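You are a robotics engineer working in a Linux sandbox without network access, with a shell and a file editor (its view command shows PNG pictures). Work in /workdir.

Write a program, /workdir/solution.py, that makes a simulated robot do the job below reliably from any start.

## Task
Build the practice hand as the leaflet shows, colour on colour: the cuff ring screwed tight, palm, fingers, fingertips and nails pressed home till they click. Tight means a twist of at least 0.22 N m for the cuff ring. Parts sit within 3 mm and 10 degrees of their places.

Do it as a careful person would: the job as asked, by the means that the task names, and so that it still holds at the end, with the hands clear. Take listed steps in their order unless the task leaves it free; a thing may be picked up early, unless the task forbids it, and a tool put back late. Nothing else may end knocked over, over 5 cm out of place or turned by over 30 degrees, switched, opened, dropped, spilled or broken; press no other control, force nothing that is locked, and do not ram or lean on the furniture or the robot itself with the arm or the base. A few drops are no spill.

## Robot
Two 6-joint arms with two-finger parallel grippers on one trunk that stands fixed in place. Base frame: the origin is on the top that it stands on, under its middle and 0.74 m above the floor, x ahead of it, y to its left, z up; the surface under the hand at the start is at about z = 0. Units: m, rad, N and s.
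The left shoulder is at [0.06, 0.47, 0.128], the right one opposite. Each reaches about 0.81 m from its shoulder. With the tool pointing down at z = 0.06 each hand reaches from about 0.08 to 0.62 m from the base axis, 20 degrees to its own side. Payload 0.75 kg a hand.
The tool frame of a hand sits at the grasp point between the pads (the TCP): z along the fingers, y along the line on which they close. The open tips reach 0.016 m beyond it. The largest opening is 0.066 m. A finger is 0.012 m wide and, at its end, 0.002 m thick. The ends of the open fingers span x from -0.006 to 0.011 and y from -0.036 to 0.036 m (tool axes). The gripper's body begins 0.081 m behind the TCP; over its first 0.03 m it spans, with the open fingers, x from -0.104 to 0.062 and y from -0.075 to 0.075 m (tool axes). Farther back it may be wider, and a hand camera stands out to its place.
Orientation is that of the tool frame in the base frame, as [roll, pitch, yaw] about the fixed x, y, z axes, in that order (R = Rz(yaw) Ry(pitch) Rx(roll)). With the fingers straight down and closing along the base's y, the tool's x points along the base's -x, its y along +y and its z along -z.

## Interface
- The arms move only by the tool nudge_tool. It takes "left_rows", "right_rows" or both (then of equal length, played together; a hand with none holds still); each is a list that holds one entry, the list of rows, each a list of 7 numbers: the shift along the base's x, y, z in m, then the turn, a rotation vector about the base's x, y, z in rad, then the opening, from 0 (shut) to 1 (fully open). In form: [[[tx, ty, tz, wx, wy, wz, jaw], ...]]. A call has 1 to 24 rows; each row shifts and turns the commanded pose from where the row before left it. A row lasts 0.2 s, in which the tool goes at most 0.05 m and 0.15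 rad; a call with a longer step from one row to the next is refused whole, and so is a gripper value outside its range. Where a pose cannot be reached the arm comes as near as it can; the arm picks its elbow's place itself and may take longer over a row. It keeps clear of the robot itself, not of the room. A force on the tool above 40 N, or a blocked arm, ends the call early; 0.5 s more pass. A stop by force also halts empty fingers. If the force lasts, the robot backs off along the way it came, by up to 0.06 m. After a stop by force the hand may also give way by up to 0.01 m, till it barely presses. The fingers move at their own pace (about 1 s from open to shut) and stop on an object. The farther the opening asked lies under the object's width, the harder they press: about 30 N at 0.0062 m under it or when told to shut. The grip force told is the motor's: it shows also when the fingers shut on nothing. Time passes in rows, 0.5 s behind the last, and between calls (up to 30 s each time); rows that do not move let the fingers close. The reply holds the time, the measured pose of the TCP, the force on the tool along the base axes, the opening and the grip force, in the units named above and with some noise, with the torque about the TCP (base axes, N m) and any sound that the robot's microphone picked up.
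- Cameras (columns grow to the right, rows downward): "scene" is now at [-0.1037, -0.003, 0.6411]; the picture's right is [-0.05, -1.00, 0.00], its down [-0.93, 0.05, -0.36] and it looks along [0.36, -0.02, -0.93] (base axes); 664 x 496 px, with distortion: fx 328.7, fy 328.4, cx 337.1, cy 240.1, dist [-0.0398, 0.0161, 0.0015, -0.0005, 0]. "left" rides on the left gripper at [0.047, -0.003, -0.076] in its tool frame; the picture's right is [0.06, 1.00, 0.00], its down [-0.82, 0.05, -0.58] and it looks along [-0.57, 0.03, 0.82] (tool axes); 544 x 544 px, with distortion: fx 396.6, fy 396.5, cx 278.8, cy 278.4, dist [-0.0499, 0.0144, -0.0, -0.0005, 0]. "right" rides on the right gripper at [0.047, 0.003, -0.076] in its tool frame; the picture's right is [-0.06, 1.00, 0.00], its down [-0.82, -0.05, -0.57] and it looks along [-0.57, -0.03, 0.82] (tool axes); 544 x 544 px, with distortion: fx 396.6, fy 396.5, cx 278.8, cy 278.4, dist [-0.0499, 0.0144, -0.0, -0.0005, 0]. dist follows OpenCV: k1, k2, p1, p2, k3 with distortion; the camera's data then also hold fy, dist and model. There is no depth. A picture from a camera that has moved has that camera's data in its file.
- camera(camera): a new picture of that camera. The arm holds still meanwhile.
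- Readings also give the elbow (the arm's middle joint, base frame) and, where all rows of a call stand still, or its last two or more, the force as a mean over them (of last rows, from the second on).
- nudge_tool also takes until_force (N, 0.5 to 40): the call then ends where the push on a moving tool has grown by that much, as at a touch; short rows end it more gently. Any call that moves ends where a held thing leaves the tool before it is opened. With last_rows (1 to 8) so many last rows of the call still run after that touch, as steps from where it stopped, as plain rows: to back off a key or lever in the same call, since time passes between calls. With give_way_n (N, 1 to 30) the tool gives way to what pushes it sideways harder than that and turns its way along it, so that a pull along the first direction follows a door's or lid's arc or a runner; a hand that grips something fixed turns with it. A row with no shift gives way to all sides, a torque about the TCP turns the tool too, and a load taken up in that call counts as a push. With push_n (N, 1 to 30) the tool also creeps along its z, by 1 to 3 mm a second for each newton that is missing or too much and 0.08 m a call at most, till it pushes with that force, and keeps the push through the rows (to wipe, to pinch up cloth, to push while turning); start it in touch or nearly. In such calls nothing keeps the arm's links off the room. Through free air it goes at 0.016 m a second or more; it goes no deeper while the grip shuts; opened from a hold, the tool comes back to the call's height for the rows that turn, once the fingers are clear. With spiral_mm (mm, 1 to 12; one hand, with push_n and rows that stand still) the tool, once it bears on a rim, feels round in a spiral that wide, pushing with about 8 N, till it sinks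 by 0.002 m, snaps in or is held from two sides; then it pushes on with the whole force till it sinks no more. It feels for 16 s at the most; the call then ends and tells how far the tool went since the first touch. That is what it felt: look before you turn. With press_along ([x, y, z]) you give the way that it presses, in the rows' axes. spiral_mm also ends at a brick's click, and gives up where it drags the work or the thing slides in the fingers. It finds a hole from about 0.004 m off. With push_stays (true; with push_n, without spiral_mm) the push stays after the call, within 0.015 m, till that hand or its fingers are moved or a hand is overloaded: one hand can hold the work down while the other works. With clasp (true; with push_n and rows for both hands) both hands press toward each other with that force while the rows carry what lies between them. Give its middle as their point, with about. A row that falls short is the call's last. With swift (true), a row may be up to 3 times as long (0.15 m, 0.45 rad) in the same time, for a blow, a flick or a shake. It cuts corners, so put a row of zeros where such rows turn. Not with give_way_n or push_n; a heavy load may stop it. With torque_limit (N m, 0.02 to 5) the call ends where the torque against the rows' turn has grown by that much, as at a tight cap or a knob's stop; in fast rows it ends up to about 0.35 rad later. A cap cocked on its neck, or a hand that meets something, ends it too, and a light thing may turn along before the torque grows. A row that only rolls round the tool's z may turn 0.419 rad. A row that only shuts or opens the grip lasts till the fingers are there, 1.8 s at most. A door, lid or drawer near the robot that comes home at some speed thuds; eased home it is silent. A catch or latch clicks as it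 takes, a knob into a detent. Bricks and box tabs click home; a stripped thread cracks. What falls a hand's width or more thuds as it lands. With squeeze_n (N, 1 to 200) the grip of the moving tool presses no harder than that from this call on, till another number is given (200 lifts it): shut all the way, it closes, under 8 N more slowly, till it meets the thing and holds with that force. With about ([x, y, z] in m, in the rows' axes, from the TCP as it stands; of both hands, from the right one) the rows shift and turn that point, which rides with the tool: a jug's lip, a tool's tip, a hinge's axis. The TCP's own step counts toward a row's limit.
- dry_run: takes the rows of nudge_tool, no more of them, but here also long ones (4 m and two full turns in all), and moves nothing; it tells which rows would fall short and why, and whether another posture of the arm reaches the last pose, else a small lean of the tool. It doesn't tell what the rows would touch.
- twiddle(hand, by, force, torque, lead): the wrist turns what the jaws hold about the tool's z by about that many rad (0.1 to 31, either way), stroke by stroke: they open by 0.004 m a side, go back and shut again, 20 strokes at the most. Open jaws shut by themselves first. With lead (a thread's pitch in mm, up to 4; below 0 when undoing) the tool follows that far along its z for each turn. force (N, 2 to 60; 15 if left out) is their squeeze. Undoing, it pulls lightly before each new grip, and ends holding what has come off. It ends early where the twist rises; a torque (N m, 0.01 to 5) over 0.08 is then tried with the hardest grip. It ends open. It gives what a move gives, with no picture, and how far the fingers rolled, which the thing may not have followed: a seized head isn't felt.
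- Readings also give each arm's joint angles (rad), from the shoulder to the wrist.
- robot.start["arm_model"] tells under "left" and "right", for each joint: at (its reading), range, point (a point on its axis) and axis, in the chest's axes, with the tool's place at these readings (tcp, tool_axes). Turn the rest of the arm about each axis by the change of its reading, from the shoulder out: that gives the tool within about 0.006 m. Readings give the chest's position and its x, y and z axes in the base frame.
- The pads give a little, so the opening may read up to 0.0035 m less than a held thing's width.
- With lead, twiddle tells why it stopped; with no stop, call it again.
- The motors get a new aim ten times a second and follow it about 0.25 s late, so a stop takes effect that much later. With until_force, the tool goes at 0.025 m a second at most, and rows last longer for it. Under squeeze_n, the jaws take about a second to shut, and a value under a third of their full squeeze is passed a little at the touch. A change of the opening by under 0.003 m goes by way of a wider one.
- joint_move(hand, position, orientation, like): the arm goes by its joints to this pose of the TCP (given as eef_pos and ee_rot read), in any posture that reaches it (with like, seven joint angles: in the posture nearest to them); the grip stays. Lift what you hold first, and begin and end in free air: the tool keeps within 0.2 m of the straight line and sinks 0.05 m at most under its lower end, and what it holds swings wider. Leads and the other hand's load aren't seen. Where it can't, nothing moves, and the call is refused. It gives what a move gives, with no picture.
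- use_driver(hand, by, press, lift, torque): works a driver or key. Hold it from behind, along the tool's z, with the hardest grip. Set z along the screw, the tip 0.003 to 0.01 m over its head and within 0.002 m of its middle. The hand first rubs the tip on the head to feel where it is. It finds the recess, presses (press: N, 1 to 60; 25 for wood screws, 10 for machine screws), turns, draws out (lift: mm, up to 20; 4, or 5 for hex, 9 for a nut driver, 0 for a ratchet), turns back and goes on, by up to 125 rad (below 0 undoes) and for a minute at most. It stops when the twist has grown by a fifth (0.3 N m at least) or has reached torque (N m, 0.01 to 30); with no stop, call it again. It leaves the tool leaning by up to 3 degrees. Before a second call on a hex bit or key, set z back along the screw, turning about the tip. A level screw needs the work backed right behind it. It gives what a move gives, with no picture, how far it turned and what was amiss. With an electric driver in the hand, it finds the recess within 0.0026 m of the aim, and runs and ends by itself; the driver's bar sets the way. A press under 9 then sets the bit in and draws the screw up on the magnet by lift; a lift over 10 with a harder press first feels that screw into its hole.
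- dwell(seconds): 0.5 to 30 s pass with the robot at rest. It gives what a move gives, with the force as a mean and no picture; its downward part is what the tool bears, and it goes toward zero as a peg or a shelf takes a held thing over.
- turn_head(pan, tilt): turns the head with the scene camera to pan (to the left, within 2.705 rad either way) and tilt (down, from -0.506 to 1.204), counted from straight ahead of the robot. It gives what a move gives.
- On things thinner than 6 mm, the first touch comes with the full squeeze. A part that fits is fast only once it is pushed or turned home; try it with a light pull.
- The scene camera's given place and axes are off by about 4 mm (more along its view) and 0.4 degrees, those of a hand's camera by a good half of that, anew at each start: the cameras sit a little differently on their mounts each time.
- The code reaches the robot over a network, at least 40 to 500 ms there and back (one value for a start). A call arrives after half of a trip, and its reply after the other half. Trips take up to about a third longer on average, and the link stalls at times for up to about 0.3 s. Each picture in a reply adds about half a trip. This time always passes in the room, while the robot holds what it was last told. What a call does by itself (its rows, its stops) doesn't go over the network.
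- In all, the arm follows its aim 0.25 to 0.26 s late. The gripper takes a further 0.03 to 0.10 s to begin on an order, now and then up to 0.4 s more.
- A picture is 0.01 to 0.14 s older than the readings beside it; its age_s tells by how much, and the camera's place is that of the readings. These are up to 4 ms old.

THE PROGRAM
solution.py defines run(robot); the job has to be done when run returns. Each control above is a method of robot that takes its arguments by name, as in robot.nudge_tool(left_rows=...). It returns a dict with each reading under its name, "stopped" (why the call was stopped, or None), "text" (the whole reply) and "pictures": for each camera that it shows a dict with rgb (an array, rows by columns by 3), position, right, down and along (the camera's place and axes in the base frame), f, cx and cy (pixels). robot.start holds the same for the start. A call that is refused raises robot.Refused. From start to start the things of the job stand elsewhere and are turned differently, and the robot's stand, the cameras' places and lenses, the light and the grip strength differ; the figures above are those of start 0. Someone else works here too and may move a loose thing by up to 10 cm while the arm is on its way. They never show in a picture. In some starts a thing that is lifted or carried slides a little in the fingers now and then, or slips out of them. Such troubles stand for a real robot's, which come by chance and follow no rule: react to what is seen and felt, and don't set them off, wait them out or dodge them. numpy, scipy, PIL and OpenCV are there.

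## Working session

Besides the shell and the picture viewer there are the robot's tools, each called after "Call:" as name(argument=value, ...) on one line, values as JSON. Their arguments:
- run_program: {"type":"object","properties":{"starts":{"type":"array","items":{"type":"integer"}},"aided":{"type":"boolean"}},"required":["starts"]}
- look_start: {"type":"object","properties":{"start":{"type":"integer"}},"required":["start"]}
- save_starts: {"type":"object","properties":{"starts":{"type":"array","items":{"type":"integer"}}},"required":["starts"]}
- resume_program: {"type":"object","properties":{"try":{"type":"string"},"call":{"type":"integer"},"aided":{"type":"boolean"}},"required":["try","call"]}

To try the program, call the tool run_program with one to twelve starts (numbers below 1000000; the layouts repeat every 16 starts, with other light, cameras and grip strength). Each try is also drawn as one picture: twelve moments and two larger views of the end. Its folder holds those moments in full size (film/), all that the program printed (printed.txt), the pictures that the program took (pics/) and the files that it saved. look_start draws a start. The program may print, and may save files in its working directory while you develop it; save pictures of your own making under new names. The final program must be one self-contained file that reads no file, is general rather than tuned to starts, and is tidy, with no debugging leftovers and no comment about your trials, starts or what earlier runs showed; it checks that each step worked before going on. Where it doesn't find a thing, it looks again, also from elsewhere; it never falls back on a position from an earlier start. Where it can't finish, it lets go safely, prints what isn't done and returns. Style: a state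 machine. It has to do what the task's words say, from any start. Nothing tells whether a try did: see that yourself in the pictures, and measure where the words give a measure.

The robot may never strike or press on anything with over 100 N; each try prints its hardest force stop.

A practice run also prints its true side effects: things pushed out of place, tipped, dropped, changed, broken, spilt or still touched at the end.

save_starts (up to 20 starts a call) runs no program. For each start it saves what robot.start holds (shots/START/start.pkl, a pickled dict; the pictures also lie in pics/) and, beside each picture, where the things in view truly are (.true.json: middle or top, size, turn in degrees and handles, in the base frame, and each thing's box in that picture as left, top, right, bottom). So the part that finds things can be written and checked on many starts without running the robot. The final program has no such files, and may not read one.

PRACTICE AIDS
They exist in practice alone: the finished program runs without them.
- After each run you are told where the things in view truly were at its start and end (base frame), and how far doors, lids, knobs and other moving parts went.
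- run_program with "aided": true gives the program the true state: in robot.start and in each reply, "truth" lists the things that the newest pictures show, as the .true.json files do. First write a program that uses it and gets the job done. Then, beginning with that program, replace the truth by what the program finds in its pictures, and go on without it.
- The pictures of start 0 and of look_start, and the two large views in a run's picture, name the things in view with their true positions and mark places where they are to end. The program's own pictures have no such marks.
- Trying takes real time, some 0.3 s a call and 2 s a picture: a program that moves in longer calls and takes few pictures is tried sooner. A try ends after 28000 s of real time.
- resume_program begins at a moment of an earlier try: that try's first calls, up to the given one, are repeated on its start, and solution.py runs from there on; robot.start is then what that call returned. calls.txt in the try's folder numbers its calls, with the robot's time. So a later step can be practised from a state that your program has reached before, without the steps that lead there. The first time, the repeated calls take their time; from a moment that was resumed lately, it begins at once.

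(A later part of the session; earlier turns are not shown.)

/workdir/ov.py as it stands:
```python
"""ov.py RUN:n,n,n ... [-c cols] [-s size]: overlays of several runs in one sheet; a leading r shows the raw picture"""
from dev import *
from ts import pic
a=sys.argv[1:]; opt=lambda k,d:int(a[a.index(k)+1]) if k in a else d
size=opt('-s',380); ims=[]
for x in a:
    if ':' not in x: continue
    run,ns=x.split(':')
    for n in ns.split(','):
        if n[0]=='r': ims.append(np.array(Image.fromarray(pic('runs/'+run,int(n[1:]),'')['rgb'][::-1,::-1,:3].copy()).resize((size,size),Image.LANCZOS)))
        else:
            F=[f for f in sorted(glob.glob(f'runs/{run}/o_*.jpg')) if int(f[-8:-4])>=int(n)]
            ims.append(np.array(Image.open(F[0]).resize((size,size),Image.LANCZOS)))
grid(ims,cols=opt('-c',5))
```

Call:
run_program(starts=[8,10,1,5,7,13], aided=true)

```text
start 8: the program ran to its end; ended at 809 s after 481 calls; force stops 0; side effects: none; picture: runs/033_start8/film.png
truly, at the start (base frame, m): practice hand base middle [0.211, 0.017, 0.019], turned 8.0 degrees; wrist piece middle [0.059, 0.199, 0.025], turned -80.0 degrees; cuff ring middle [0.075, -0.132, 0.008], turned -136.0 degrees; palm piece middle [0.331, -0.139, 0.055], turned -2.0 degrees; red-banded finger middle [0.119, 0.254, 0.019], turned -90.0 degrees; red-banded fingertip middle [0.189, 0.464, 0.018], turned 10.0 degrees; red nail tip middle [0.236, -0.224, 0.03], turned -57.0 degrees; yellow-banded finger middle [0.318, 0.435, 0.025], turned 70.0 degrees; yellow-banded fingertip middle [0.162, 0.347, 0.02], turned -74.0 degrees; green-banded finger middle [0.353, 0.049, 0.027], turned 158.0 degrees; green-banded fingertip middle [0.263, 0.289, 0.032],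 turned -130.0 degrees; blue-banded finger middle [0.257, 0.126, 0.026], turned 134.0 degrees; blue-banded fingertip middle [0.098, 0.026, 0.021], turned 69.0 degrees; purple-banded finger middle [0.339, 0.185, 0.02], turned -165.0 degrees; purple-banded fingertip middle [0.249, 0.376, 0.028], turned -143.0 degrees; finger board middle [0.247, 0.285, 0.009], turned -90.0 degrees
truly, at the end (base frame, m): practice hand base middle [0.211, 0.017, 0.019], turned 8.0 degrees; wrist piece middle [0.059, 0.199, 0.025], turned -80.0 degrees; cuff ring middle [0.075, -0.132, 0.008], turned -136.0 degrees; palm piece middle [0.345, -0.138, 0.055], turned -10.0 degrees; red-banded finger middle [0.119, 0.254, 0.019], turned -90.0 degrees; red-banded fingertip middle [0.189, 0.464, 0.018], turned 10.0 degrees; red nail tip middle [0.186, -0.228, 0.003], turned -75.0 degrees; yellow-banded finger middle [0.318, 0.435, 0.025], turned 70.0 degrees; yellow-banded fingertip middle [0.162, 0.347, 0.02], turned -74.0 degrees; yellow nail tip middle [0.262, -0.302, 0.013], turned 20.0 degrees; green-banded finger middle [0.353, 0.049, 0.027], turned 158.0 degrees; green-banded fingertip middle [0.263, 0.289, 0.032], turned -130.0 degrees; green nail tip middle [0.164, -0.164, 0.003], turned 24.0 degrees; blue-banded finger middle [0.257, 0.126, 0.026], turned 134.0 degrees; blue-banded fingertip middle [0.098, 0.026, 0.021], turned 69.0 degrees; blue nail tip middle [0.174, -0.159, 0.006], turned -64.0 degrees
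stopped seated 0 owed 0 tight False {'the red nail 0': 1, 'the green nail 1': 1, 'the purple nail 2': 1, 'the yellow nail 3': 1, 'the blue nail 4': 2, 'the purple nail 7': 1} 481 calls 1225 s

start 10: the program ran to its end; ended at 632 s after 388 calls; force stops 0; side effects: none; picture: runs/033_start10/film.png
truly, at the start (base frame, m): practice hand base middle [0.298, 0.005, 0.019], turned 52.0 degrees; wrist piece middle [0.101, 0.191, 0.025], turned -48.0 degrees; cuff ring middle [0.027, -0.16, 0.008], turned 116.0 degrees; palm piece middle [0.367, -0.291, 0.013], turned -108.0 degrees; red-banded finger middle [0.339, 0.416, 0.019], turned 73.0 degrees; red-banded fingertip middle [0.419, 0.253, 0.018], turned 0.0 degrees; red nail tip middle [0.187, -0.256, 0.03], turned -90.0 degrees; yellow-banded finger middle [0.13, 0.056, 0.025], turned -77.0 degrees; yellow-banded fingertip middle [0.189, 0.379, 0.02], turned 87.0 degrees; yellow nail tip middle [0.188, -0.352, 0.03], turned -90.0 degrees; green-banded finger middle [0.112, 0.299, 0.027], turned -157.0 degrees; green-banded fingertip middle [0.335, 0.163, 0.022], turned 112.0 degrees; green nail tip middle [0.187, -0.208, 0.03], turned -90.0 degrees; blue-banded finger middle [0.111, -0.05, 0.026], turned 151.0 degrees; blue-banded fingertip middle [0.16, 0.01, 0.021], turned -170.0 degrees; blue nail tip middle [0.187, -0.16, 0.03], turned -90.0 degrees
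truly, at the end (base frame, m): practice hand base middle [0.298, 0.005, 0.019], turned 52.0 degrees; wrist piece middle [0.101, 0.191, 0.025], turned -48.0 degrees; cuff ring middle [0.027, -0.16, 0.008], turned 116.0 degrees; palm piece middle [0.367, -0.291, 0.013], turned -108.0 degrees; red-banded finger middle [0.339, 0.416, 0.019], turned 73.0 degrees; red-banded fingertip middle [0.419, 0.253, 0.018], turned 0.0 degrees; red nail tip middle [0.177, -0.265, 0.03], turned -87.0 degrees; yellow-banded finger middle [0.13, 0.056, 0.025], turned -77.0 degrees; yellow-banded fingertip middle [0.189, 0.379, 0.02], turned 87.0 degrees; yellow nail tip middle [0.175, -0.341, 0.016], turned -165.0 degrees; green-banded finger middle [0.112, 0.299, 0.027], turned -157.0 degrees; green-banded fingertip middle [0.335, 0.163, 0.022], turned 112.0 degrees; green nail tip middle [0.193, -0.227, 0.018], turned -79.0 degrees; blue-banded finger middle [0.111, -0.05, 0.026], turned 151.0 degrees; blue-banded fingertip middle [0.16, 0.01, 0.021], turned -170.0 degrees; blue nail tip middle [0.175, -0.169, 0.03], turned -89.0 degrees
stopped seated 0 owed 0 tight False {'the red nail 0': 1, 'the green nail 1': 1, 'the purple nail 2': 1, 'the yellow nail 3': 1, 'the blue nail 4': 1, 'the red nail 5': 1, 'the green nail 6': 2, 'the blue nail 9': 1, 'the red nail 10': 1} 388 calls 966 s

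start 1: the program ran to its end; ended at 514 s after 374 calls; force stops 0; side effects: none; picture: runs/033_start1/film.png
truly, at the start (base frame, m): practice hand base middle [0.25, 0.002, 0.019], turned -44.0 degrees; wrist piece middle [0.019, 0.181, 0.025], turned 35.0 degrees; cuff ring middle [0.078, -0.312, 0.008], turned -67.0 degrees; palm piece middle [0.351, -0.262, 0.055], turned -95.0 degrees; red-banded finger middle [0.37, 0.191, 0.019], turned -16.0 degrees; red-banded fingertip middle [0.165, 0.119, 0.018], turned -79.0 degrees; red nail tip middle [0.162, -0.278, 0.03], turned -93.0 degrees; yellow-banded finger middle [0.06, 0.295, 0.025], turned 18.0 degrees; yellow-banded fingertip middle [0.365, -0.074, 0.02], turned 157.0 degrees; yellow nail tip middle [0.157, -0.374, 0.03], turned -93.0 degrees; green-banded finger middle [0.089, 0.23, 0.027], turned 77.0 degrees; green-banded fingertip middle [0.33, 0.389, 0.022], turned 131.0 degrees; green nail tip middle [0.165, -0.23, 0.03], turned -93.0 degrees; blue-banded finger middle [0.362, 0.3, 0.026], turned 88.0 degrees; blue-banded fingertip middle [0.102, 0.03, 0.021], turned 52.0 degrees; blue nail tip middle [0.168, -0.182, 0.03], turned -93.0 degrees
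truly, at the end (base frame, m): practice hand base middle [0.25, 0.002, 0.019], turned -44.0 degrees; wrist piece middle [0.019, 0.181, 0.025], turned 35.0 degrees; cuff ring middle [0.078, -0.312, 0.008], turned -67.0 degrees; palm piece middle [0.351, -0.262, 0.055], turned -95.0 degrees; red-banded finger middle [0.37, 0.191, 0.019], turned -16.0 degrees; red-banded fingertip middle [0.165, 0.119, 0.018], turned -79.0 degrees; red nail tip middle [0.153, -0.282, 0.03], turned -97.0 degrees; yellow-banded finger middle [0.06, 0.295, 0.025], turned 18.0 degrees; yellow-banded fingertip middle [0.365, -0.074, 0.02], turned 157.0 degrees; yellow nail tip middle [0.15, -0.378, 0.03], turned -95.0 degrees; green-banded finger middle [0.089, 0.23, 0.027], turned 77.0 degrees; green-banded fingertip middle [0.33, 0.389, 0.022], turned 131.0 degrees; green nail tip middle [0.147, -0.218, 0.014], turned 163.0 degrees; blue-banded finger middle [0.362, 0.3, 0.026], turned 88.0 degrees; blue-banded fingertip middle [0.102, 0.03, 0.021], turned 52.0 degrees; blue nail tip middle [0.158, -0.186, 0.03], turned -95.0 degrees
stopped seated 0 owed 0 tight False {'the red nail 0': 1, 'the green nail 1': 2, 'the purple nail 2': 1, 'the blue nail 4': 1, 'the red nail 5': 1, 'the purple nail 7': 1, 'the blue nail 9': 1, 'the red nail 10': 1} 374 calls 837 s

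start 5: the program ran to its end; ended at 801 s after 481 calls; force stops 0; side effects: none; picture: runs/033_start5/film.png
truly, at the start (base frame, m): practice hand base middle [0.136, 0.022, 0.019], turned 178.0 degrees; wrist piece middle [0.053, -0.121, 0.025], turned 52.0 degrees; cuff ring middle [0.026, -0.284, 0.008], turned -57.0 degrees; palm piece middle [0.336, -0.271, 0.055], turned -82.0 degrees; red-banded finger middle [0.108, 0.216, 0.019], turned -59.0 degrees; red-banded fingertip middle [0.286, -0.074, 0.018], turned -18.0 degrees; red nail tip middle [0.187, -0.235, 0.03], turned -90.0 degrees; yellow-banded finger middle [0.382, 0.058, 0.025], turned 143.0 degrees; yellow-banded fingertip middle [0.376, 0.213, 0.02], turned 166.0 degrees; yellow nail tip middle [0.187, -0.331, 0.03], turned -90.0 degrees; green-banded finger middle [0.179, 0.418, 0.027], turned -124.0 degrees; green-banded fingertip middle [0.257, 0.198, 0.032], turned -41.0 degrees; green nail tip middle [0.187, -0.187, 0.03], turned -90.0 degrees; blue-banded finger middle [0.127, -0.08, 0.026], turned -23.0 degrees; blue-banded fingertip middle [0.193, 0.151, 0.03], turned 141.0 degrees; blue nail tip middle [0.187, -0.139, 0.03], turned -90.0 degrees
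truly, at the end (base frame, m): practice hand base middle [0.136, 0.022, 0.019], turned 178.0 degrees; wrist piece middle [0.053, -0.121, 0.025], turned 52.0 degrees; cuff ring middle [0.026, -0.284, 0.008], turned -57.0 degrees; palm piece middle [0.336, -0.271, 0.055], turned -82.0 degrees; red-banded finger middle [0.108, 0.216, 0.019], turned -59.0 degrees; red-banded fingertip middle [0.286, -0.074, 0.018], turned -18.0 degrees; red nail tip middle [0.179, -0.24, 0.03], turned -90.0 degrees; yellow-banded finger middle [0.382, 0.058, 0.025], turned 143.0 degrees; yellow-banded fingertip middle [0.376, 0.213, 0.02], turned 166.0 degrees; yellow nail tip middle [0.168, -0.31, 0.013], turned -140.0 degrees; green-banded finger middle [0.179, 0.418, 0.027], turned -124.0 degrees; green-banded fingertip middle [0.257, 0.198, 0.032], turned -41.0 degrees; green nail tip middle [0.193, -0.165, 0.013], turned 172.0 degrees; blue-banded finger middle [0.127, -0.08, 0.026], turned -23.0 degrees; blue-banded fingertip middle [0.193, 0.151, 0.03], turned 141.0 degrees; blue nail tip middle [0.183, -0.144, 0.03], turned 90.0 degrees
stopped seated 0 owed 0 tight False {'the red nail 0': 1, 'the green nail 1': 2, 'the purple nail 2': 1, 'the yellow nail 3': 1, 'the blue nail 4': 1, 'the red nail 5': 1, 'the purple nail 7': 1, 'the blue nail 9': 2} 481 calls 1179 s

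start 7: the program ran to its end; ended at 697 s after 481 calls; force stops 0; side effects: hand thumb nail is still touched; picture: runs/033_start7/film.png
truly, at the start (base frame, m): practice hand base middle [0.17, 0.015, 0.019], turned -103.0 degrees; wrist piece middle [0.089, 0.23, 0.025], turned -47.0 degrees; cuff ring middle [0.077, -0.324, 0.008], turned -176.0 degrees; palm piece middle [0.384, -0.288, 0.065], turned -103.0 degrees; red-banded finger middle [0.386, 0.089, 0.019], turned -110.0 degrees; red-banded fingertip middle [0.402, 0.192, 0.018], turned -19.0 degrees; red nail tip middle [0.301, -0.268, 0.03], turned -80.0 degrees; yellow-banded finger middle [0.088, 0.15, 0.025], turned 56.0 degrees; yellow-banded fingertip middle [0.031, -0.069, 0.02], turned 37.0 degrees; yellow nail tip middle [0.319, -0.362, 0.03], turned -80.0 degrees; green-banded finger middle [0.057, 0.335, 0.027], turned 59.0 degrees; green-banded fingertip middle [0.33, 0.106, 0.022], turned 163.0 degrees; green nail tip middle [0.293, -0.221, 0.03], turned -80.0 degrees; blue-banded finger middle [0.283, -0.02, 0.026], turned -26.0 degrees; blue-banded fingertip middle [0.37, -0.039, 0.021], turned 165.0 degrees; blue nail tip middle [0.285, -0.173, 0.03], turned -80.0 degrees
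truly, at the end (base frame, m): practice hand base middle [0.17, 0.015, 0.019], turned -103.0 degrees; wrist piece middle [0.089, 0.23, 0.025], turned -47.0 degrees; cuff ring middle [0.077, -0.324, 0.008], turned -176.0 degrees; palm piece middle [0.374, -0.292, 0.065], turned -102.0 degrees; red-banded finger middle [0.386, 0.089, 0.019], turned -110.0 degrees; red-banded fingertip middle [0.335, 0.171, 0.018], turned -17.0 degrees; red nail tip middle [0.292, -0.272, 0.037], turned -77.0 degrees; yellow-banded finger middle [0.088, 0.15, 0.025], turned 56.0 degrees; yellow-banded fingertip middle [0.031, -0.069, 0.02], turned 38.0 degrees; yellow nail tip middle [0.31, -0.392, 0.013], turned 30.0 degrees; green-banded finger middle [0.057, 0.335, 0.027], turned 59.0 degrees; green-banded fingertip middle [0.33, 0.106, 0.022], turned 163.0 degrees; green nail tip middle [0.282, -0.227, 0.03], turned -80.0 degrees; blue-banded finger middle [0.283, -0.02, 0.026], turned -26.0 degrees; blue-banded fingertip middle [0.37, -0.039, 0.021], turned 165.0 degrees; blue nail tip middle [0.115, -0.132, 0.003], turned 175.0 degrees
stopped seated 0 owed 0 tight False {'the red nail 0': 1, 'the green nail 1': 1, 'the purple nail 2': 1, 'the yellow nail 3': 1, 'the blue nail 4': 1, 'the red nail 5': 1, 'the green nail 6': 1, 'the purple nail 7': 1, 'the yellow nail 8': 2} 481 calls 1046 s

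start 13: the program ran to its end; ended at 677 s after 366 calls; force stops 0; side effects: none; picture: runs/033_start13/film.png
truly, at the start (base frame, m): practice hand base middle [0.224, 0.016, 0.019], turned 167.0 degrees; wrist piece middle [0.269, 0.457, 0.025], turned -34.0 degrees; cuff ring middle [-0.007, -0.17, 0.008], turned 152.0 degrees; palm piece middle [0.25, -0.321, 0.065], turned -169.0 degrees; red-banded finger middle [0.145, 0.13, 0.019], turned 134.0 degrees; red-banded fingertip middle [0.18, 0.247, 0.028], turned -180.0 degrees; red nail tip middle [0.173, -0.242, 0.03], turned -95.0 degrees; yellow-banded finger middle [0.186, 0.368, 0.035], turned 95.0 degrees; yellow-banded fingertip middle [0.001, 0.327, 0.02], turned 51.0 degrees; yellow nail tip middle [0.164, -0.338, 0.03], turned -95.0 degrees; green-banded finger middle [0.212, 0.303, 0.037], turned -73.0 degrees; green-banded fingertip middle [-0.006, 0.259, 0.022], turned -28.0 degrees; green nail tip middle [0.178, -0.195, 0.03], turned -95.0 degrees; blue-banded finger middle [0.065, 0.088, 0.026], turned -31.0 degrees; blue-banded fingertip middle [0.069, 0.037, 0.021], turned 76.0 degrees; blue nail tip middle [0.182, -0.147, 0.03], turned -95.0 degrees
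truly, at the end (base frame, m): practice hand base middle [0.224, 0.016, 0.019], turned 167.0 degrees; wrist piece middle [0.269, 0.457, 0.025], turned -34.0 degrees; cuff ring middle [-0.007, -0.17, 0.008], turned 152.0 degrees; palm piece middle [0.247, -0.32, 0.065], turned -167.0 degrees; red-banded finger middle [0.145, 0.13, 0.019], turned 134.0 degrees; red-banded fingertip middle [0.18, 0.247, 0.028], turned -180.0 degrees; red nail tip middle [0.166, -0.245, 0.03], turned -93.0 degrees; yellow-banded finger middle [0.186, 0.368, 0.035], turned 95.0 degrees; yellow-banded fingertip middle [0.001, 0.327, 0.02], turned 51.0 degrees; yellow nail tip middle [0.162, -0.342, 0.03], turned -93.0 degrees; green-banded finger middle [0.212, 0.303, 0.037], turned -73.0 degrees; green-banded fingertip middle [-0.006, 0.259, 0.022], turned -28.0 degrees; green nail tip middle [0.169, -0.197, 0.03], turned -94.0 degrees; blue-banded finger middle [0.065, 0.088, 0.026], turned -31.0 degrees; blue-banded fingertip middle [0.069, 0.037, 0.021], turned 76.0 degrees; blue nail tip middle [0.172, -0.15, 0.03], turned -93.0 degrees
stopped seated 0 owed 0 tight False {'the red nail 0': 1, 'the green nail 1': 1, 'the purple nail 2': 1, 'the blue nail 4': 1, 'the red nail 5': 1, 'the green nail 6': 1, 'the purple nail 7': 1, 'the yellow nail 8': 1, 'the blue nail 9': 1, 'the red nail 10': 1, 'the green nail 11': 1} 366 calls 985 s
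```

```bash
cd /workdir; python3 lg.py 033_start13 0 140 -v | grep -v recognise | tail -75
```

```text
#0 READY finding the parts
#4 SURVEY finding the parts
  look 9 l ok |base m0.75 n339 d[-13.1,-9.1,-1.2,-1.6,2,-10.9]
  RESPIN 9 base [  0.18  -0.05   0.12  -0.04   0.18 179.97]
  look 9 l ok |base m0.78 n340 d[0.2,-0.1,0.1,0,0,0.1]
  look 12 r ok |base m0.87 n385 d[-1.3,-14.7,-5.5,-2.4,0.2,-1.5]
  look 17 l ok |wrist m0.88 n248 d[0,0,-4,0.3,-0.3,0.1]
  look 22 l ok |yellow finger m0.76 n211 d[0.1,0.1,-0.3,-0.1,0.2,0.9]
  look 24 l ok |green finger m0.76 n213 d[0.1,0.1,1.1,-0.2,0,-0.6]
  look 26 l ok |red tip m0.80 n238 d[0.2,0.1,-0.1,0,0,0]
  look 28 l ok |red tip m0.74 n275 d[4,1,0.8,0.2,-0.1,1.2]
  look 30 l ok |purple tip m0.84 n161 d[-0.1,0.2,-0.3,-0.1,0,0]
  look 32 l ok |purple tip m0.80 n174 d[-1.4,0.1,-0.2,0.1,0.1,1.6]
  look 34 l ok |green tip m0.84 n196 d[-0.2,0.1,0.4,-0.2,0,0.2]
  look 37 l ok |green tip m0.81 n226 d[0.7,-0.4,1,-0.3,0.1,-0.9]
  look 39 l ok |yellow tip m0.85 n173 d[0,0.1,0,0,0,-0.5]
  look 42 l ok |yellow tip m0.80 n191 d[-0.6,0.4,0,0,0.1,0.4]
  look 45 l ok |red finger m0.75 n215 d[0.1,-0.1,0,0,0.1,0.6]
  look 47 l ok |blue finger m0.80 n218 d[-0.1,-0.1,0.1,0,0,-0.4]
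  look 49 l ok |blue tip m0.80 n236 d[0.1,0.2,0,0,0,0]
  look 51 l ok |blue tip m0.81 n225 d[-0.6,-0.1,0.8,0,0,-1]
  look 57 r ok |palm m0.75 n281 d[0,-0.3,1.3,0.5,-0.3,0.1]
  look 60 l ok |purple finger m0.79 n197 d[-0.1,-0.2,0,0,0,-0.3]
  look 67 r ok |red nail m0.87 n77 d[3.5,-1.5,-0.1,0.2,-0.7,0.8]
  look 69 r ok |green nail m0.77 n73 d[-0.3,-0.3,-0.6,0.2,0.1,0.2]
  look 71 r ok |blue nail m0.85 n73 d[-1.2,-0.4,-0.1,-0.2,-1,-0.3]
  look 73 r ok |purple nail m0.86 n66 d[1.9,1.1,1.1,0.1,-0.3,0.2]
  look 75 r ok |yellow nail m0.82 n51 d[-2.4,-3.8,-2.1,-0.5,1,0.6]
  look 79 r ok |ring m0.85 n259 d[-0.3,0.1,-0.8,-0.1,-0.1,0.4]
    run missing [] bad []
#81 APPROACH the red nail 0 r 0.1 L8 b180 ->(-0.00,-0.03)
  look 84 r ok |red nail m0.48 n146 d[-0.6,1.3,-0.2,0,-0.1,-0.7]
  look 84 r ok |red nail m0.49 n146 d[0,-0.6,0.8,-0.1,-0.2,0]
#84 GRASP the red nail 0
  look 86 r ok |red nail m0.47 n168 d[0.3,0,0.2,0.1,0,0]
    settle 90 [0.1,-0.1,0]
  look 94 r ok |red nail m0.76 n112 d[-1.4,0.1,-0.1,0.1,1.5,0.3]
    lift True in hand [0.6,1.6,-0.2,-1.8,0.4,-0.4] w2.8
#94 CARRY the red nail 0 r 0.1 L8 b180 ->(-0.00,-0.03)
  look 96 r ok |red nail m0.76 n73 d[0.2,0,-0.1,0.2,-0.2,-0.2]
  look 98 r ok |red nail m0.74 n108 d[-0.1,0.1,-0.1,0.2,0.5,-0.1]
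  look 100 r ok |red nail m0.76 n109 d[-0.1,-0.1,-0.1,0,0.2,-0.1]
  look 100 r ok |red nail m0.73 n109 d[0,0,-0.1,0,0.1,0] |nail board m0.55 n234 d[-0.6,-2.4,2.5,0.2,-0.3,0.3]
#100 PUT the red nail 0
  look 102 r ok |red nail m0.73 n109 d[0,0.1,0,0,0.1,0]
  look 102 r ok |red nail m0.74 n110 d[0,0,0,-0.1,0.1,0] |nail board m0.54 n226 d[0.3,0.1,0.3,0,0,0]
    settle 104 [0.2,0.3,0.3]
    lower 106 off [-1.8,0,-1.7,0,0.4,0.1] F [1,1,2] w2.8
    press 107 off [-1.8,0.1,-1.7,0,0.4,0.2] F [1,3,5] w2.8
#107 LET_GO the red nail 0
  look 112 r ok |red nail m0.55 n165 d[-0.1,1.9,-0.3,-0.1,0,-1.4]
    let_go TRUE red nail [60,268,-143,97] tilt 0
#112 APPROACH the green nail 1 r 0.1 L-12 b0 ->(-0.05,-0.03)
  look 116 r FAIL |green nail m0.25 n144 d[0,0,0,0,0,0]
  look 116 r FAIL |green nail m0.32 n146 d[0,0,0,0,0,0]
the green nail 1: the green nail is not where it was
#116 RECOVER the green nail 1
#119 SURVEY the green nail 1
  look 124 r ok |green nail m0.57 n92 d[0.4,-2.1,-0.5,-0.1,-0.1,1]
    run missing [] bad [('palm',[5,5.1,-0.8],1,0)]
#124 APPROACH the purple nail 2 r 1.4 L16 b0 ->(0.05,-0.03)
  look 128 r ok |purple nail m0.58 n132 d[1.9,0.2,0,-0.1,-0.1,1.1]
  look 128 r ok |purple nail m0.58 n131 d[0,0,0,0,0,0.1]
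#128 GRASP the purple nail 2
  look 130 r ok |purple nail m0.63 n147 d[0.3,-0.2,0.2,-0.1,-0.1,-0.7]
    settle 133 [-0.3,0.6,-0.2]
  look 137 r ok |purple nail m0.70 n103 d[-1.3,0.1,-0.1,0.1,2.7,1.5]
    lift True in hand [-0.4,-1.4,-0.5,2.4,-0.1,-2.3] w1.8
#137 CARRY the purple nail 2 r 1.4 L16 b0 ->(0.05,-0.03)
  look 139 r ok |purple nail m0.59 n76 d[0.4,0.2,0,0.3,-0.2,-0.2]
```

```bash
cd /workdir; for s in 1 5 7 8 10 13; do echo == $s; python3 lg.py 033_start$s 40 999 | grep -v "let_go\|lift True\|RECOVER" | cut -c1-130 | head -42; done
```

```text
== 1
#71 APPROACH the red nail 0 r 0.1 L8 b180 ->(-0.00,-0.03)
    lower 96 off [-4.1,1.2,-0.1,0.3,0.8,0.1] F [0,4,3] w3.1
#102 APPROACH the green nail 1 r 0.1 L-12 b0 ->(-0.05,-0.03)
  look 117 r FAIL |green nail m0.19 n23
    lower 128 off [-4.6,1.2,6.8,0.4,1.1,0] F [-2,-5,16] w2.5
    draw_out 131 off [-4.1,0.2,14.2,0.4,1.2,0.3] F [1,0,-4] w2.5
  look 133 r FAIL |green nail m0.04 n39
  look 133 r FAIL |green nail m0.07 n40
  look 133 r FAIL |green nail m0.06 n42
the green nail 1: the nail board is not where it was
    draw_out 134 off [0.8,-0.6,18.2,0,0,-0.5] F [0,0,-2] w2.5
  look 136 r FAIL |green nail m0.05 n31
  look 136 r FAIL |green nail m0.05 n27
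  look 136 r FAIL |green nail m0.05 n27
the green nail 1: the nail board is not where it was
#165 APPROACH the purple nail 2 r 1 L0 b180 ->(0.05,-0.03)
  look 169 r FAIL |purple nail m0.31 n128
    lower 191 off [-0.5,0,-0.9,0,0,0.2] F [-1,-1,8] w1.9
#197 APPROACH the blue nail 4 l 0.5 L32 b0 ->(-0.10,-0.03)
    lower 230 off [1.2,-0.1,-1.1,-0.1,-0.1,0.1] F [0,-2,3] w2.2
#236 APPROACH the red nail 5 r 0.7 L-12 b180 ->(0.00,-0.03)
  look 252 r FAIL |red nail m0.10 n27
    lower 263 off [-0.7,0,-0.2,0,-0.2,0.1] F [-1,0,12] w2.8
#269 APPROACH the purple nail 7 r 0.5 L0 b180 ->(0.05,-0.03)
  look 272 r FAIL |purple nail m0.31 n120
    lower 293 off [0.6,0.4,0.6,0.3,0,0] F [-4,-4,22] w1.5
#299 APPROACH the blue nail 9 r 0.1 L0 b180 ->(-0.10,-0.03)
    lower 324 off [-2.5,0.4,6.3,0.2,0.6,0.1] F [-2,-3,16] w2.2
    draw_out 327 off [-3.3,0.5,13.3,-0.1,0.7,0] F [0,1,-2] w2.2
    lower 337 off [-0.2,-0.3,-0.6,-0.1,-0.2,0.1] F [0,0,3] w2.2
#343 APPROACH the red nail 10 r 0.4 L16 b180 ->(0.00,-0.03)
    lower 368 off [-4.8,0.4,1,0,1,0.3] F [-1,4,6] w2.8
== 5
#77 APPROACH the red nail 0 r 0.1 L8 b180 ->(0.00,-0.03)
    lower 101 off [-0.6,0.3,0.4,0,0.3,-0.2] F [-4,-3,12] w3.3
#107 APPROACH the green nail 1 r 0.1 L-12 b0 ->(-0.05,-0.03)
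  look 120 r FAIL |green nail m0.16 n84
  look 122 r FAIL |green nail m0.22 n27
  look 126 r FAIL |green nail m0.07 n55
  look 126 r FAIL |green nail m0.14 n60
  look 126 r FAIL |green nail m0.17 n61
the green nail 1: the nail board is not where it was
    draw_out 127 off [-2.2,0.3,27.4,-0.1,0.1,0.1] F [0,0,2] w3
  look 130 r FAIL |green nail m0.14 n61
  look 130 r FAIL |green nail m0.15 n57
  look 130 r FAIL |green nail m0.14 n57
the green nail 1: the nail board is not where it was
    run missing ['green nail'] bad [('yellow nail',[3.1,5.9,2.6],1,1)]
#243 APPROACH the purple nail 2 r 0.1 L16 b180 ->(0.05,-0.03)
    lower 268 off [-0.9,-0.3,-0.8,0.1,0.4,0.3] F [-3,-2,11] w2.6
#274 APPROACH the yellow nail 3 r 0.6 L32 b0 ->(0.10,-0.03)
    lower 300 off [0.3,1.2,1.5,0.2,-0.1,0] F [0,1,17] w1
  look 306 r FAIL |yellow nail m0.02 n131
  look 306 r FAIL |yellow nail m0.04 n158
the yellow nail 3: the yellow nail is not where it was
  look 314 r FAIL |yellow nail m0.02 n83
  look 316 r FAIL |yellow nail m0.06 n99
  look 318 r FAIL |yellow nail m0.06 n121
#334 APPROACH the blue nail 4 l 0.2 L24 b0 ->(-0.10,-0.03)
    lower 361 off [1.2,-0.1,-0.8,0.2,-0.2,-0.2] F [-1,1,3] w2.3
#367 APPROACH the red nail 5 r 0.4 L40 b0 ->(0.00,-0.03)
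    lower 396 off [-1.3,1.1,6.5,0.5,0.4,-0.1] F [0,1,14] w3.6
    draw_out 399 off [-1,-0.5,15,0.4,0.2,-0.5] F [0,0,-4] w3.6
    lower 408 off [-0.6,0.1,0,0.1,0.1,0] F [1,0,6] w3.6
#414 APPROACH the purple nail 7 r 0.3 L0 b0 ->(0.05,-0.03)
    lower 438 off [-0.2,0.1,0.1,-0.1,0,0.2] F [-3,0,12] w2.6
#444 APPROACH the blue nail 9 r 0.2 L-12 b0 ->(-0.10,-0.03)
  look 447 r FAIL |blue nail m0.40 n117
  look 460 r FAIL |blue nail m0.05 n10
  look 462 r FAIL |blue nail m0.05 n29
  look 466 r FAIL |blue nail m0.23 n26
  look 466 r FAIL |blue nail m0.23 n25
  look 466 r FAIL |blue nail m0.21 n25
the blue nail 9: the nail board is not where it was
    draw_out 467 off [0.8,-0.4,17.9,-0.2,0,-0.3] F [-1,0,2] w2.6
== 7
  look 90 l FAIL |red tip m0.01 n207
  look 92 l FAIL |red tip m0.01 n199
  look 94 l FAIL |red tip m0.02 n242
#107 APPROACH the red nail 0 r 0.2 L8 b180 ->(0.00,-0.03)
    lower 132 off [-0.4,0.6,-1.6,0.1,0.2,-0.3] F [1,1,2] w2.9
#138 APPROACH the green nail 1 r 0.2 L-12 b0 ->(-0.05,-0.03)
  look 142 r FAIL |green nail m0.30 n133
  look 142 r FAIL |green nail m0.35 n141
the green nail 1: the green nail is not where it was
#149 APPROACH the purple nail 2 r 0.3 L16 b180 ->(0.05,-0.03)
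    lower 177 off [-1,3.5,6.4,1,0.3,-0.2] F [-3,-1,17] w2
    draw_out 180 off [-0.6,3.5,12.7,1,-0.1,0.3] F [0,0,-4] w2
    lower 189 off [-0.8,4.2,6.3,1.1,0.3,-0.3] F [0,-2,18] w2
    draw_out 192 off [-1.1,1.7,13.4,1,0.1,0.6] F [-1,0,-4] w2
    lower 202 off [-1.1,3.4,6.7,0.8,0.4,-0.2] F [-4,-2,18] w2
    draw_out 205 off [-0.5,3.3,13.5,0.8,0,0.3] F [0,0,-3] w2
    lower 214 off [-2.1,4.4,6.5,1,0.4,0.1] F [-1,-3,17] w2
    draw_out 217 off [-1.7,3.6,13.4,0.8,0,0.5] F [-1,0,-3] w2
    lower 223 off [0.4,-0.3,-0.6,0,0.3,0.1] F [0,1,4] w2
#229 APPROACH the yellow nail 3 r 0.4 L32 b180 ->(0.10,-0.03)
    lower 254 off [-0.2,0.7,0.7,0.2,0.5,0] F [-1,-1,10] w2.3
#260 APPROACH the blue nail 4 r 0.3 L24 b0 ->(-0.10,-0.03)
   [278 nudge_tool] heard: thud stopped in row 4 (right hand): the held thing left the tool; RESET
the blue nail 4: the right arm was stopped: stopped in row 4 (right hand): the held thing left the tool
    run missing [] bad [('palm',[6.8,6.4,-1.5],0,0)]
#299 APPROACH the red nail 5 r 0.2 L40 b0 ->(0.00,-0.03)
    lower 325 off [0.4,0.1,0.4,0.2,-0.1,0] F [0,2,7] w3.2
#331 APPROACH the green nail 6 r 0.3 L0 b0 ->(-0.05,-0.03)
    lower 356 off [-1.3,1.4,1.2,0.4,0.2,0.1] F [-1,-1,14] w2
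#362 APPROACH the purple nail 7 r 0.2 L-12 b0 ->(0.05,-0.03)
  look 367 r FAIL |purple nail m0.28 n135
  look 367 r FAIL |purple nail m0.29 n141
the purple nail 7: the purple nail is not where it was
    run missing [] bad [('palm',[7.7,6.4,-1.5],-1,0)]
#374 APPROACH the yellow nail 8 r 0.1 L0 b180 ->(0.10,-0.03)
    lower 399 off [-0.2,3,8,0.9,0.1,0.2] F [-2,-1,16] w2.3
    draw_out 402 off [-0.4,1.5,13.3,0.4,-0.4,-0.1] F [0,-1,-3] w2
    lower 408 off [0.2,3.8,7.4,0.7,0.1,0.1] F [-3,-1,18] w2
    draw_out 411 off [0.3,2.6,12.8,0.6,-0.1,0] F [0,-1,-4] w1.7
    lower 417 off [-0.7,2.3,8.3,0.7,0.1,0.2] F [-4,-1,18] w2
    draw_out 420 off [-1,2.4,13.4,0.4,0,0.3] F [0,0,-3] w1.7
    lower 426 off [-1.5,3.5,9.1,0.9,0.2,-0.1] F [-1,-1,16] w1.7
== 8
    run missing [] bad [('finger board',[-1,-1,-0.8],178,0)]
#68 APPROACH the red nail 0 r 0.1 L8 b180 ->(0.00,-0.03)
    lower 92 off [-0.6,0.2,-1.1,0.2,0.2,0.5] F [-1,2,3] w3.1
#98 APPROACH the green nail 1 r 0.2 L0 b180 ->(-0.05,-0.03)
    lower 125 off [-1,3.8,5.6,0.8,0.3,0] F [0,-2,17] w2.2
    draw_out 128 off [-1.2,2.4,12.9,0.8,0.7,0.4] F [-1,0,-4] w2.2
    lower 135 off [-1.2,3.8,6.1,1,0.3,0] F [-1,-1,17] w2.2
    draw_out 138 off [-1.2,2.3,13.3,0.6,0.6,0.2] F [0,-1,-3] w2.2
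    lower 146 off [0.7,0,-0.7,-0.2,-0.1,-0.1] F [-1,0,6] w2.2
#152 APPROACH the purple nail 2 r 0.2 L16 b180 ->(0.05,-0.03)
    lower 177 off [-1,2.3,5.5,0.7,0.3,-0.5] F [-1,-3,15] w1.9
#185 APPROACH the yellow nail 3 r 0.3 L32 b180 ->(0.10,-0.03)
    lower 215 off [-0.3,2.9,7.9,0.6,0.6,-0.5] F [-2,-5,20] w2.2
    draw_out 218 off [5.2,-1.8,12.9,-0.1,-0.7,0.2] F [0,0,-4] w2.5
    lower 226 off [-0.2,2.6,6,0.5,0.5,-0.3] F [0,-4,17] w2.5
  look 233 r FAIL |yellow nail m0.01 n146
  look 233 r FAIL |yellow nail m0.01 n147
the yellow nail 3: the yellow nail is not where it was
  look 242 r FAIL |yellow nail m0.15 n96
  look 245 r FAIL |yellow nail m0.19 n108
    run missing [] bad [('nail board',[-0.4,-25.8,0.7],-8,0),('finger board',[-1,-1,-0.8],178,0),('red nail',[4.5,-16.3,2.3],-8,1)
#247 APPROACH the blue nail 4 l 0.2 L24 b0 ->(-0.10,-0.03)
  look 271 l FAIL |blue nail m0.50 n104
  look 271 l FAIL |blue nail m0.47 n106
the blue nail 4: the nail board is not where it was
    draw_out 272 off [0.4,-2.7,28.5,-0.2,0,-0.1] F [-2,9,0] w1.9
  look 274 l FAIL |blue nail m0.57 n105
  look 274 l FAIL |blue nail m0.56 n103
the blue nail 4: the nail board is not where it was
  look 290 r FAIL |red nail m0.01 n103
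  look 292 r FAIL |red nail m0.09 n88
  look 294 r FAIL |red nail m0.02 n118
  look 296 r FAIL |green nail m0.08 n76
  look 299 r FAIL |green nail m0.10 n81
  look 301 r FAIL |green nail m0.03 n131
  look 304 r FAIL |yellow nail m0.07 n96
  look 308 r FAIL |yellow nail m0.11 n84
  look 418 r FAIL |yellow nail m0.10 n79
  look 420 r FAIL |yellow nail m0.10 n105
  look 423 r FAIL |yellow nail m0.07 n119
    run missing [] bad [('nail board',[6,21,0.3],-15,0),('finger board',[-1,-1,-0.8],178,0),('palm',[-11.4,-1.8,-0.7],8,0),('purpl
#443 APPROACH the purple nail 7 r 0.3 L40 b0 ->(0.05,-0.03)
== 10
    run missing [] bad [('red finger',[8,-2.4,-0.5],-1,0),('yellow tip',[7.3,-0.8,-0.1],-2,0)]
#75 APPROACH the red nail 0 r 0.1 L8 b180 ->(-0.00,-0.03)
    lower 102 off [-1.5,0.8,-1.9,0,0,0.3] F [0,-1,6] w2.6
#108 APPROACH the green nail 1 r 0.2 L-12 b0 ->(-0.05,-0.03)
  look 123 r FAIL |green nail m0.00 n0
  look 125 r FAIL |green nail m0.27 n31
    lower 133 off [-2,0.8,0.9,0.2,0.2,0] F [0,-2,6] w2.6
#139 APPROACH the purple nail 2 r 0.2 L16 b180 ->(0.05,-0.03)
   [153 nudge_tool] stopped in row 4 (right hand): the held thing left the tool; RESET
the purple nail 2: the right arm was stopped: stopped in row 4 (right hand): the held thing left the tool
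    run missing [] bad [('red finger',[8.3,-2.7,-0.5],-1,0),('red tip',[6.8,-2.6,0.1],0,0),('yellow tip',[7.5,-1.1,0],-2,0)]
#168 APPROACH the yellow nail 3 r 0.6 L32 b0 ->(0.10,-0.03)
    lower 193 off [-0.7,1.9,4.8,0.6,-0.2,-0.3] F [-2,1,26] w2.3
  look 201 r FAIL |yellow nail m0.03 n115
  look 201 r FAIL |yellow nail m0.04 n116
the yellow nail 3: the yellow nail is not where it was
  look 208 r FAIL |yellow nail m0.02 n99
  look 211 r FAIL |yellow nail m0.04 n126
  look 213 r FAIL |yellow nail m0.02 n86
    run missing [] bad [('red finger',[8.4,-2.7,-0.5],-1,0),('red tip',[6.8,-2.7,0.1],0,0),('yellow tip',[7.6,-1.1,0],-2,0)]
#226 APPROACH the blue nail 4 l 0.3 L24 b0 ->(-0.10,-0.03)
    lower 258 off [2.6,1.3,6.4,0.4,-1.2,0.1] F [1,-5,9] w2
#266 APPROACH the red nail 5 r 0.5 L8 b0 ->(-0.00,-0.03)
    lower 295 off [-0.1,0.1,-1,0.1,0,-0.2] F [0,0,8] w2.6
#301 APPROACH the green nail 6 r 0.3 L0 b0 ->(-0.05,-0.03)
  look 315 r FAIL |green nail m0.15 n24
the green nail 6: the green nail is not where it was
   [320 nudge_tool] stopped in row 1 (right hand): the held thing left the tool; RESET
the green nail 6: the right arm was stopped: stopped in row 1 (right hand): the held thing left the tool
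    run missing [] bad [('red finger',[8.3,-2.5,-0.5],-1,0),('red tip',[6.9,-2.4,0.1],0,0),('yellow tip',[7.5,-1,-0.1],-2,0),('yel
#346 APPROACH the blue nail 9 r 0.2 L-12 b0 ->(-0.10,-0.03)
  look 351 r FAIL |blue nail m0.31 n140
  look 351 r FAIL |blue nail m0.30 n140
the blue nail 9: the blue nail is not where it was
    run missing [] bad [('red finger',[8.6,-2.6,-0.5],-1,0),('red tip',[6.9,-2.4,0.1],0,0),('yellow tip',[7.7,-1,0],-2,0),('yellow
#358 APPROACH the red nail 10 r 0.1 L0 b180 ->(-0.00,-0.03)
    lower 382 off [0,0.1,-1.3,0,0.1,-0.2] F [-1,0,10] w2.6
== 13
#81 APPROACH the red nail 0 r 0.1 L8 b180 ->(-0.00,-0.03)
    lower 106 off [-1.8,0,-1.7,0,0.4,0.1] F [1,1,2] w2.8
#112 APPROACH the green nail 1 r 0.1 L-12 b0 ->(-0.05,-0.03)
  look 116 r FAIL |green nail m0.25 n144
  look 116 r FAIL |green nail m0.32 n146
the green nail 1: the green nail is not where it was
    run missing [] bad [('palm',[5,5.1,-0.8],1,0)]
#124 APPROACH the purple nail 2 r 1.4 L16 b0 ->(0.05,-0.03)
    lower 150 off [-0.6,-0.6,0.2,-0.1,-0.1,0.6] F [0,1,8] w1.8
#156 APPROACH the blue nail 4 l 0.2 L24 b0 ->(-0.10,-0.03)
    lower 185 off [1.9,0,5.8,0.3,-0.8,-0.2] F [-1,3,3] w3.5
    draw_out 188 off [0.5,0,14.8,0.3,-0.6,0.3] F [0,-1,-3] w3.5
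    lower 197 off [2.5,1.2,6.7,0.3,-1,0] F [0,-4,7] w3.5
    draw_out 200 off [0.4,1,13.8,-0.1,-0.5,0.3] F [0,-2,-3] w3.5
    lower 208 off [2.9,-0.1,7.4,0.1,-0.7,-0.4] F [1,-4,8] w3.5
#216 APPROACH the red nail 5 r 0.5 L8 b0 ->(-0.00,-0.03)
    lower 243 off [0,0.2,-0.9,0,-0.1,0.1] F [-1,0,8] w2.1
#249 APPROACH the green nail 6 r 0.3 L0 b0 ->(-0.05,-0.03)
  look 252 r FAIL |green nail m0.31 n134
  look 252 r FAIL |green nail m0.33 n138
the green nail 6: the green nail is not where it was
    run missing [] bad [('palm',[6.4,4.3,-0.9],0,0)]
#259 APPROACH the purple nail 7 r 0.4 L-12 b180 ->(0.05,-0.03)
  look 262 r FAIL |purple nail m0.31 n135
  look 262 r FAIL |purple nail m0.35 n137
the purple nail 7: the purple nail is not where it was
    run missing [] bad [('palm',[6.3,4.2,-0.9],0,0),('yellow nail',[6.5,2.4,2.5],2,0)]
#269 APPROACH the yellow nail 8 r 9.8 L0 b180 ->(0.10,-0.03)
  look 273 r FAIL |yellow nail m0.31 n130
  look 273 r FAIL |yellow nail m0.30 n135
the yellow nail 8: the yellow nail is not where it was
    run missing [] bad [('palm',[5.3,5.1,-0.7],0,0),('red nail',[6.5,3.1,2.6],-1,1),('green nail',[6.4,3.8,2.9],0,1),('blue nail',
#280 APPROACH the blue nail 9 r 0.2 L-12 b0 ->(-0.10,-0.03)
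  look 286 r FAIL |blue nail m0.28 n141
  look 286 r FAIL |blue nail m0.29 n141
the blue nail 9: the blue nail is not where it was
    run missing [] bad [('palm',[5.1,5,-0.6],0,0)]
#294 APPROACH the red nail 10 r 0.1 L0 b180 ->(-0.00,-0.03)
    lower 318 off [0.4,0.3,-1.4,-0.1,-0.2,0.1] F [-1,-1,13] w3.2
#324 APPROACH the green nail 11 r 0.1 L0 b180 ->(-0.05,-0.03)
    lower 351 off [-1.8,0.7,6,0.2,0.5,0.1] F [-2,-3,21] w2.1
    draw_out 354 off [-2.3,-0.2,13,0.1,0.8,-0.2] F [0,0,-4] w2.1
```

```bash
cd /workdir; python3 ov.py 033_start13:r84,84,86,r102,102,112,r116,116 -c 4 -s 440
```

```text
(no output)
```

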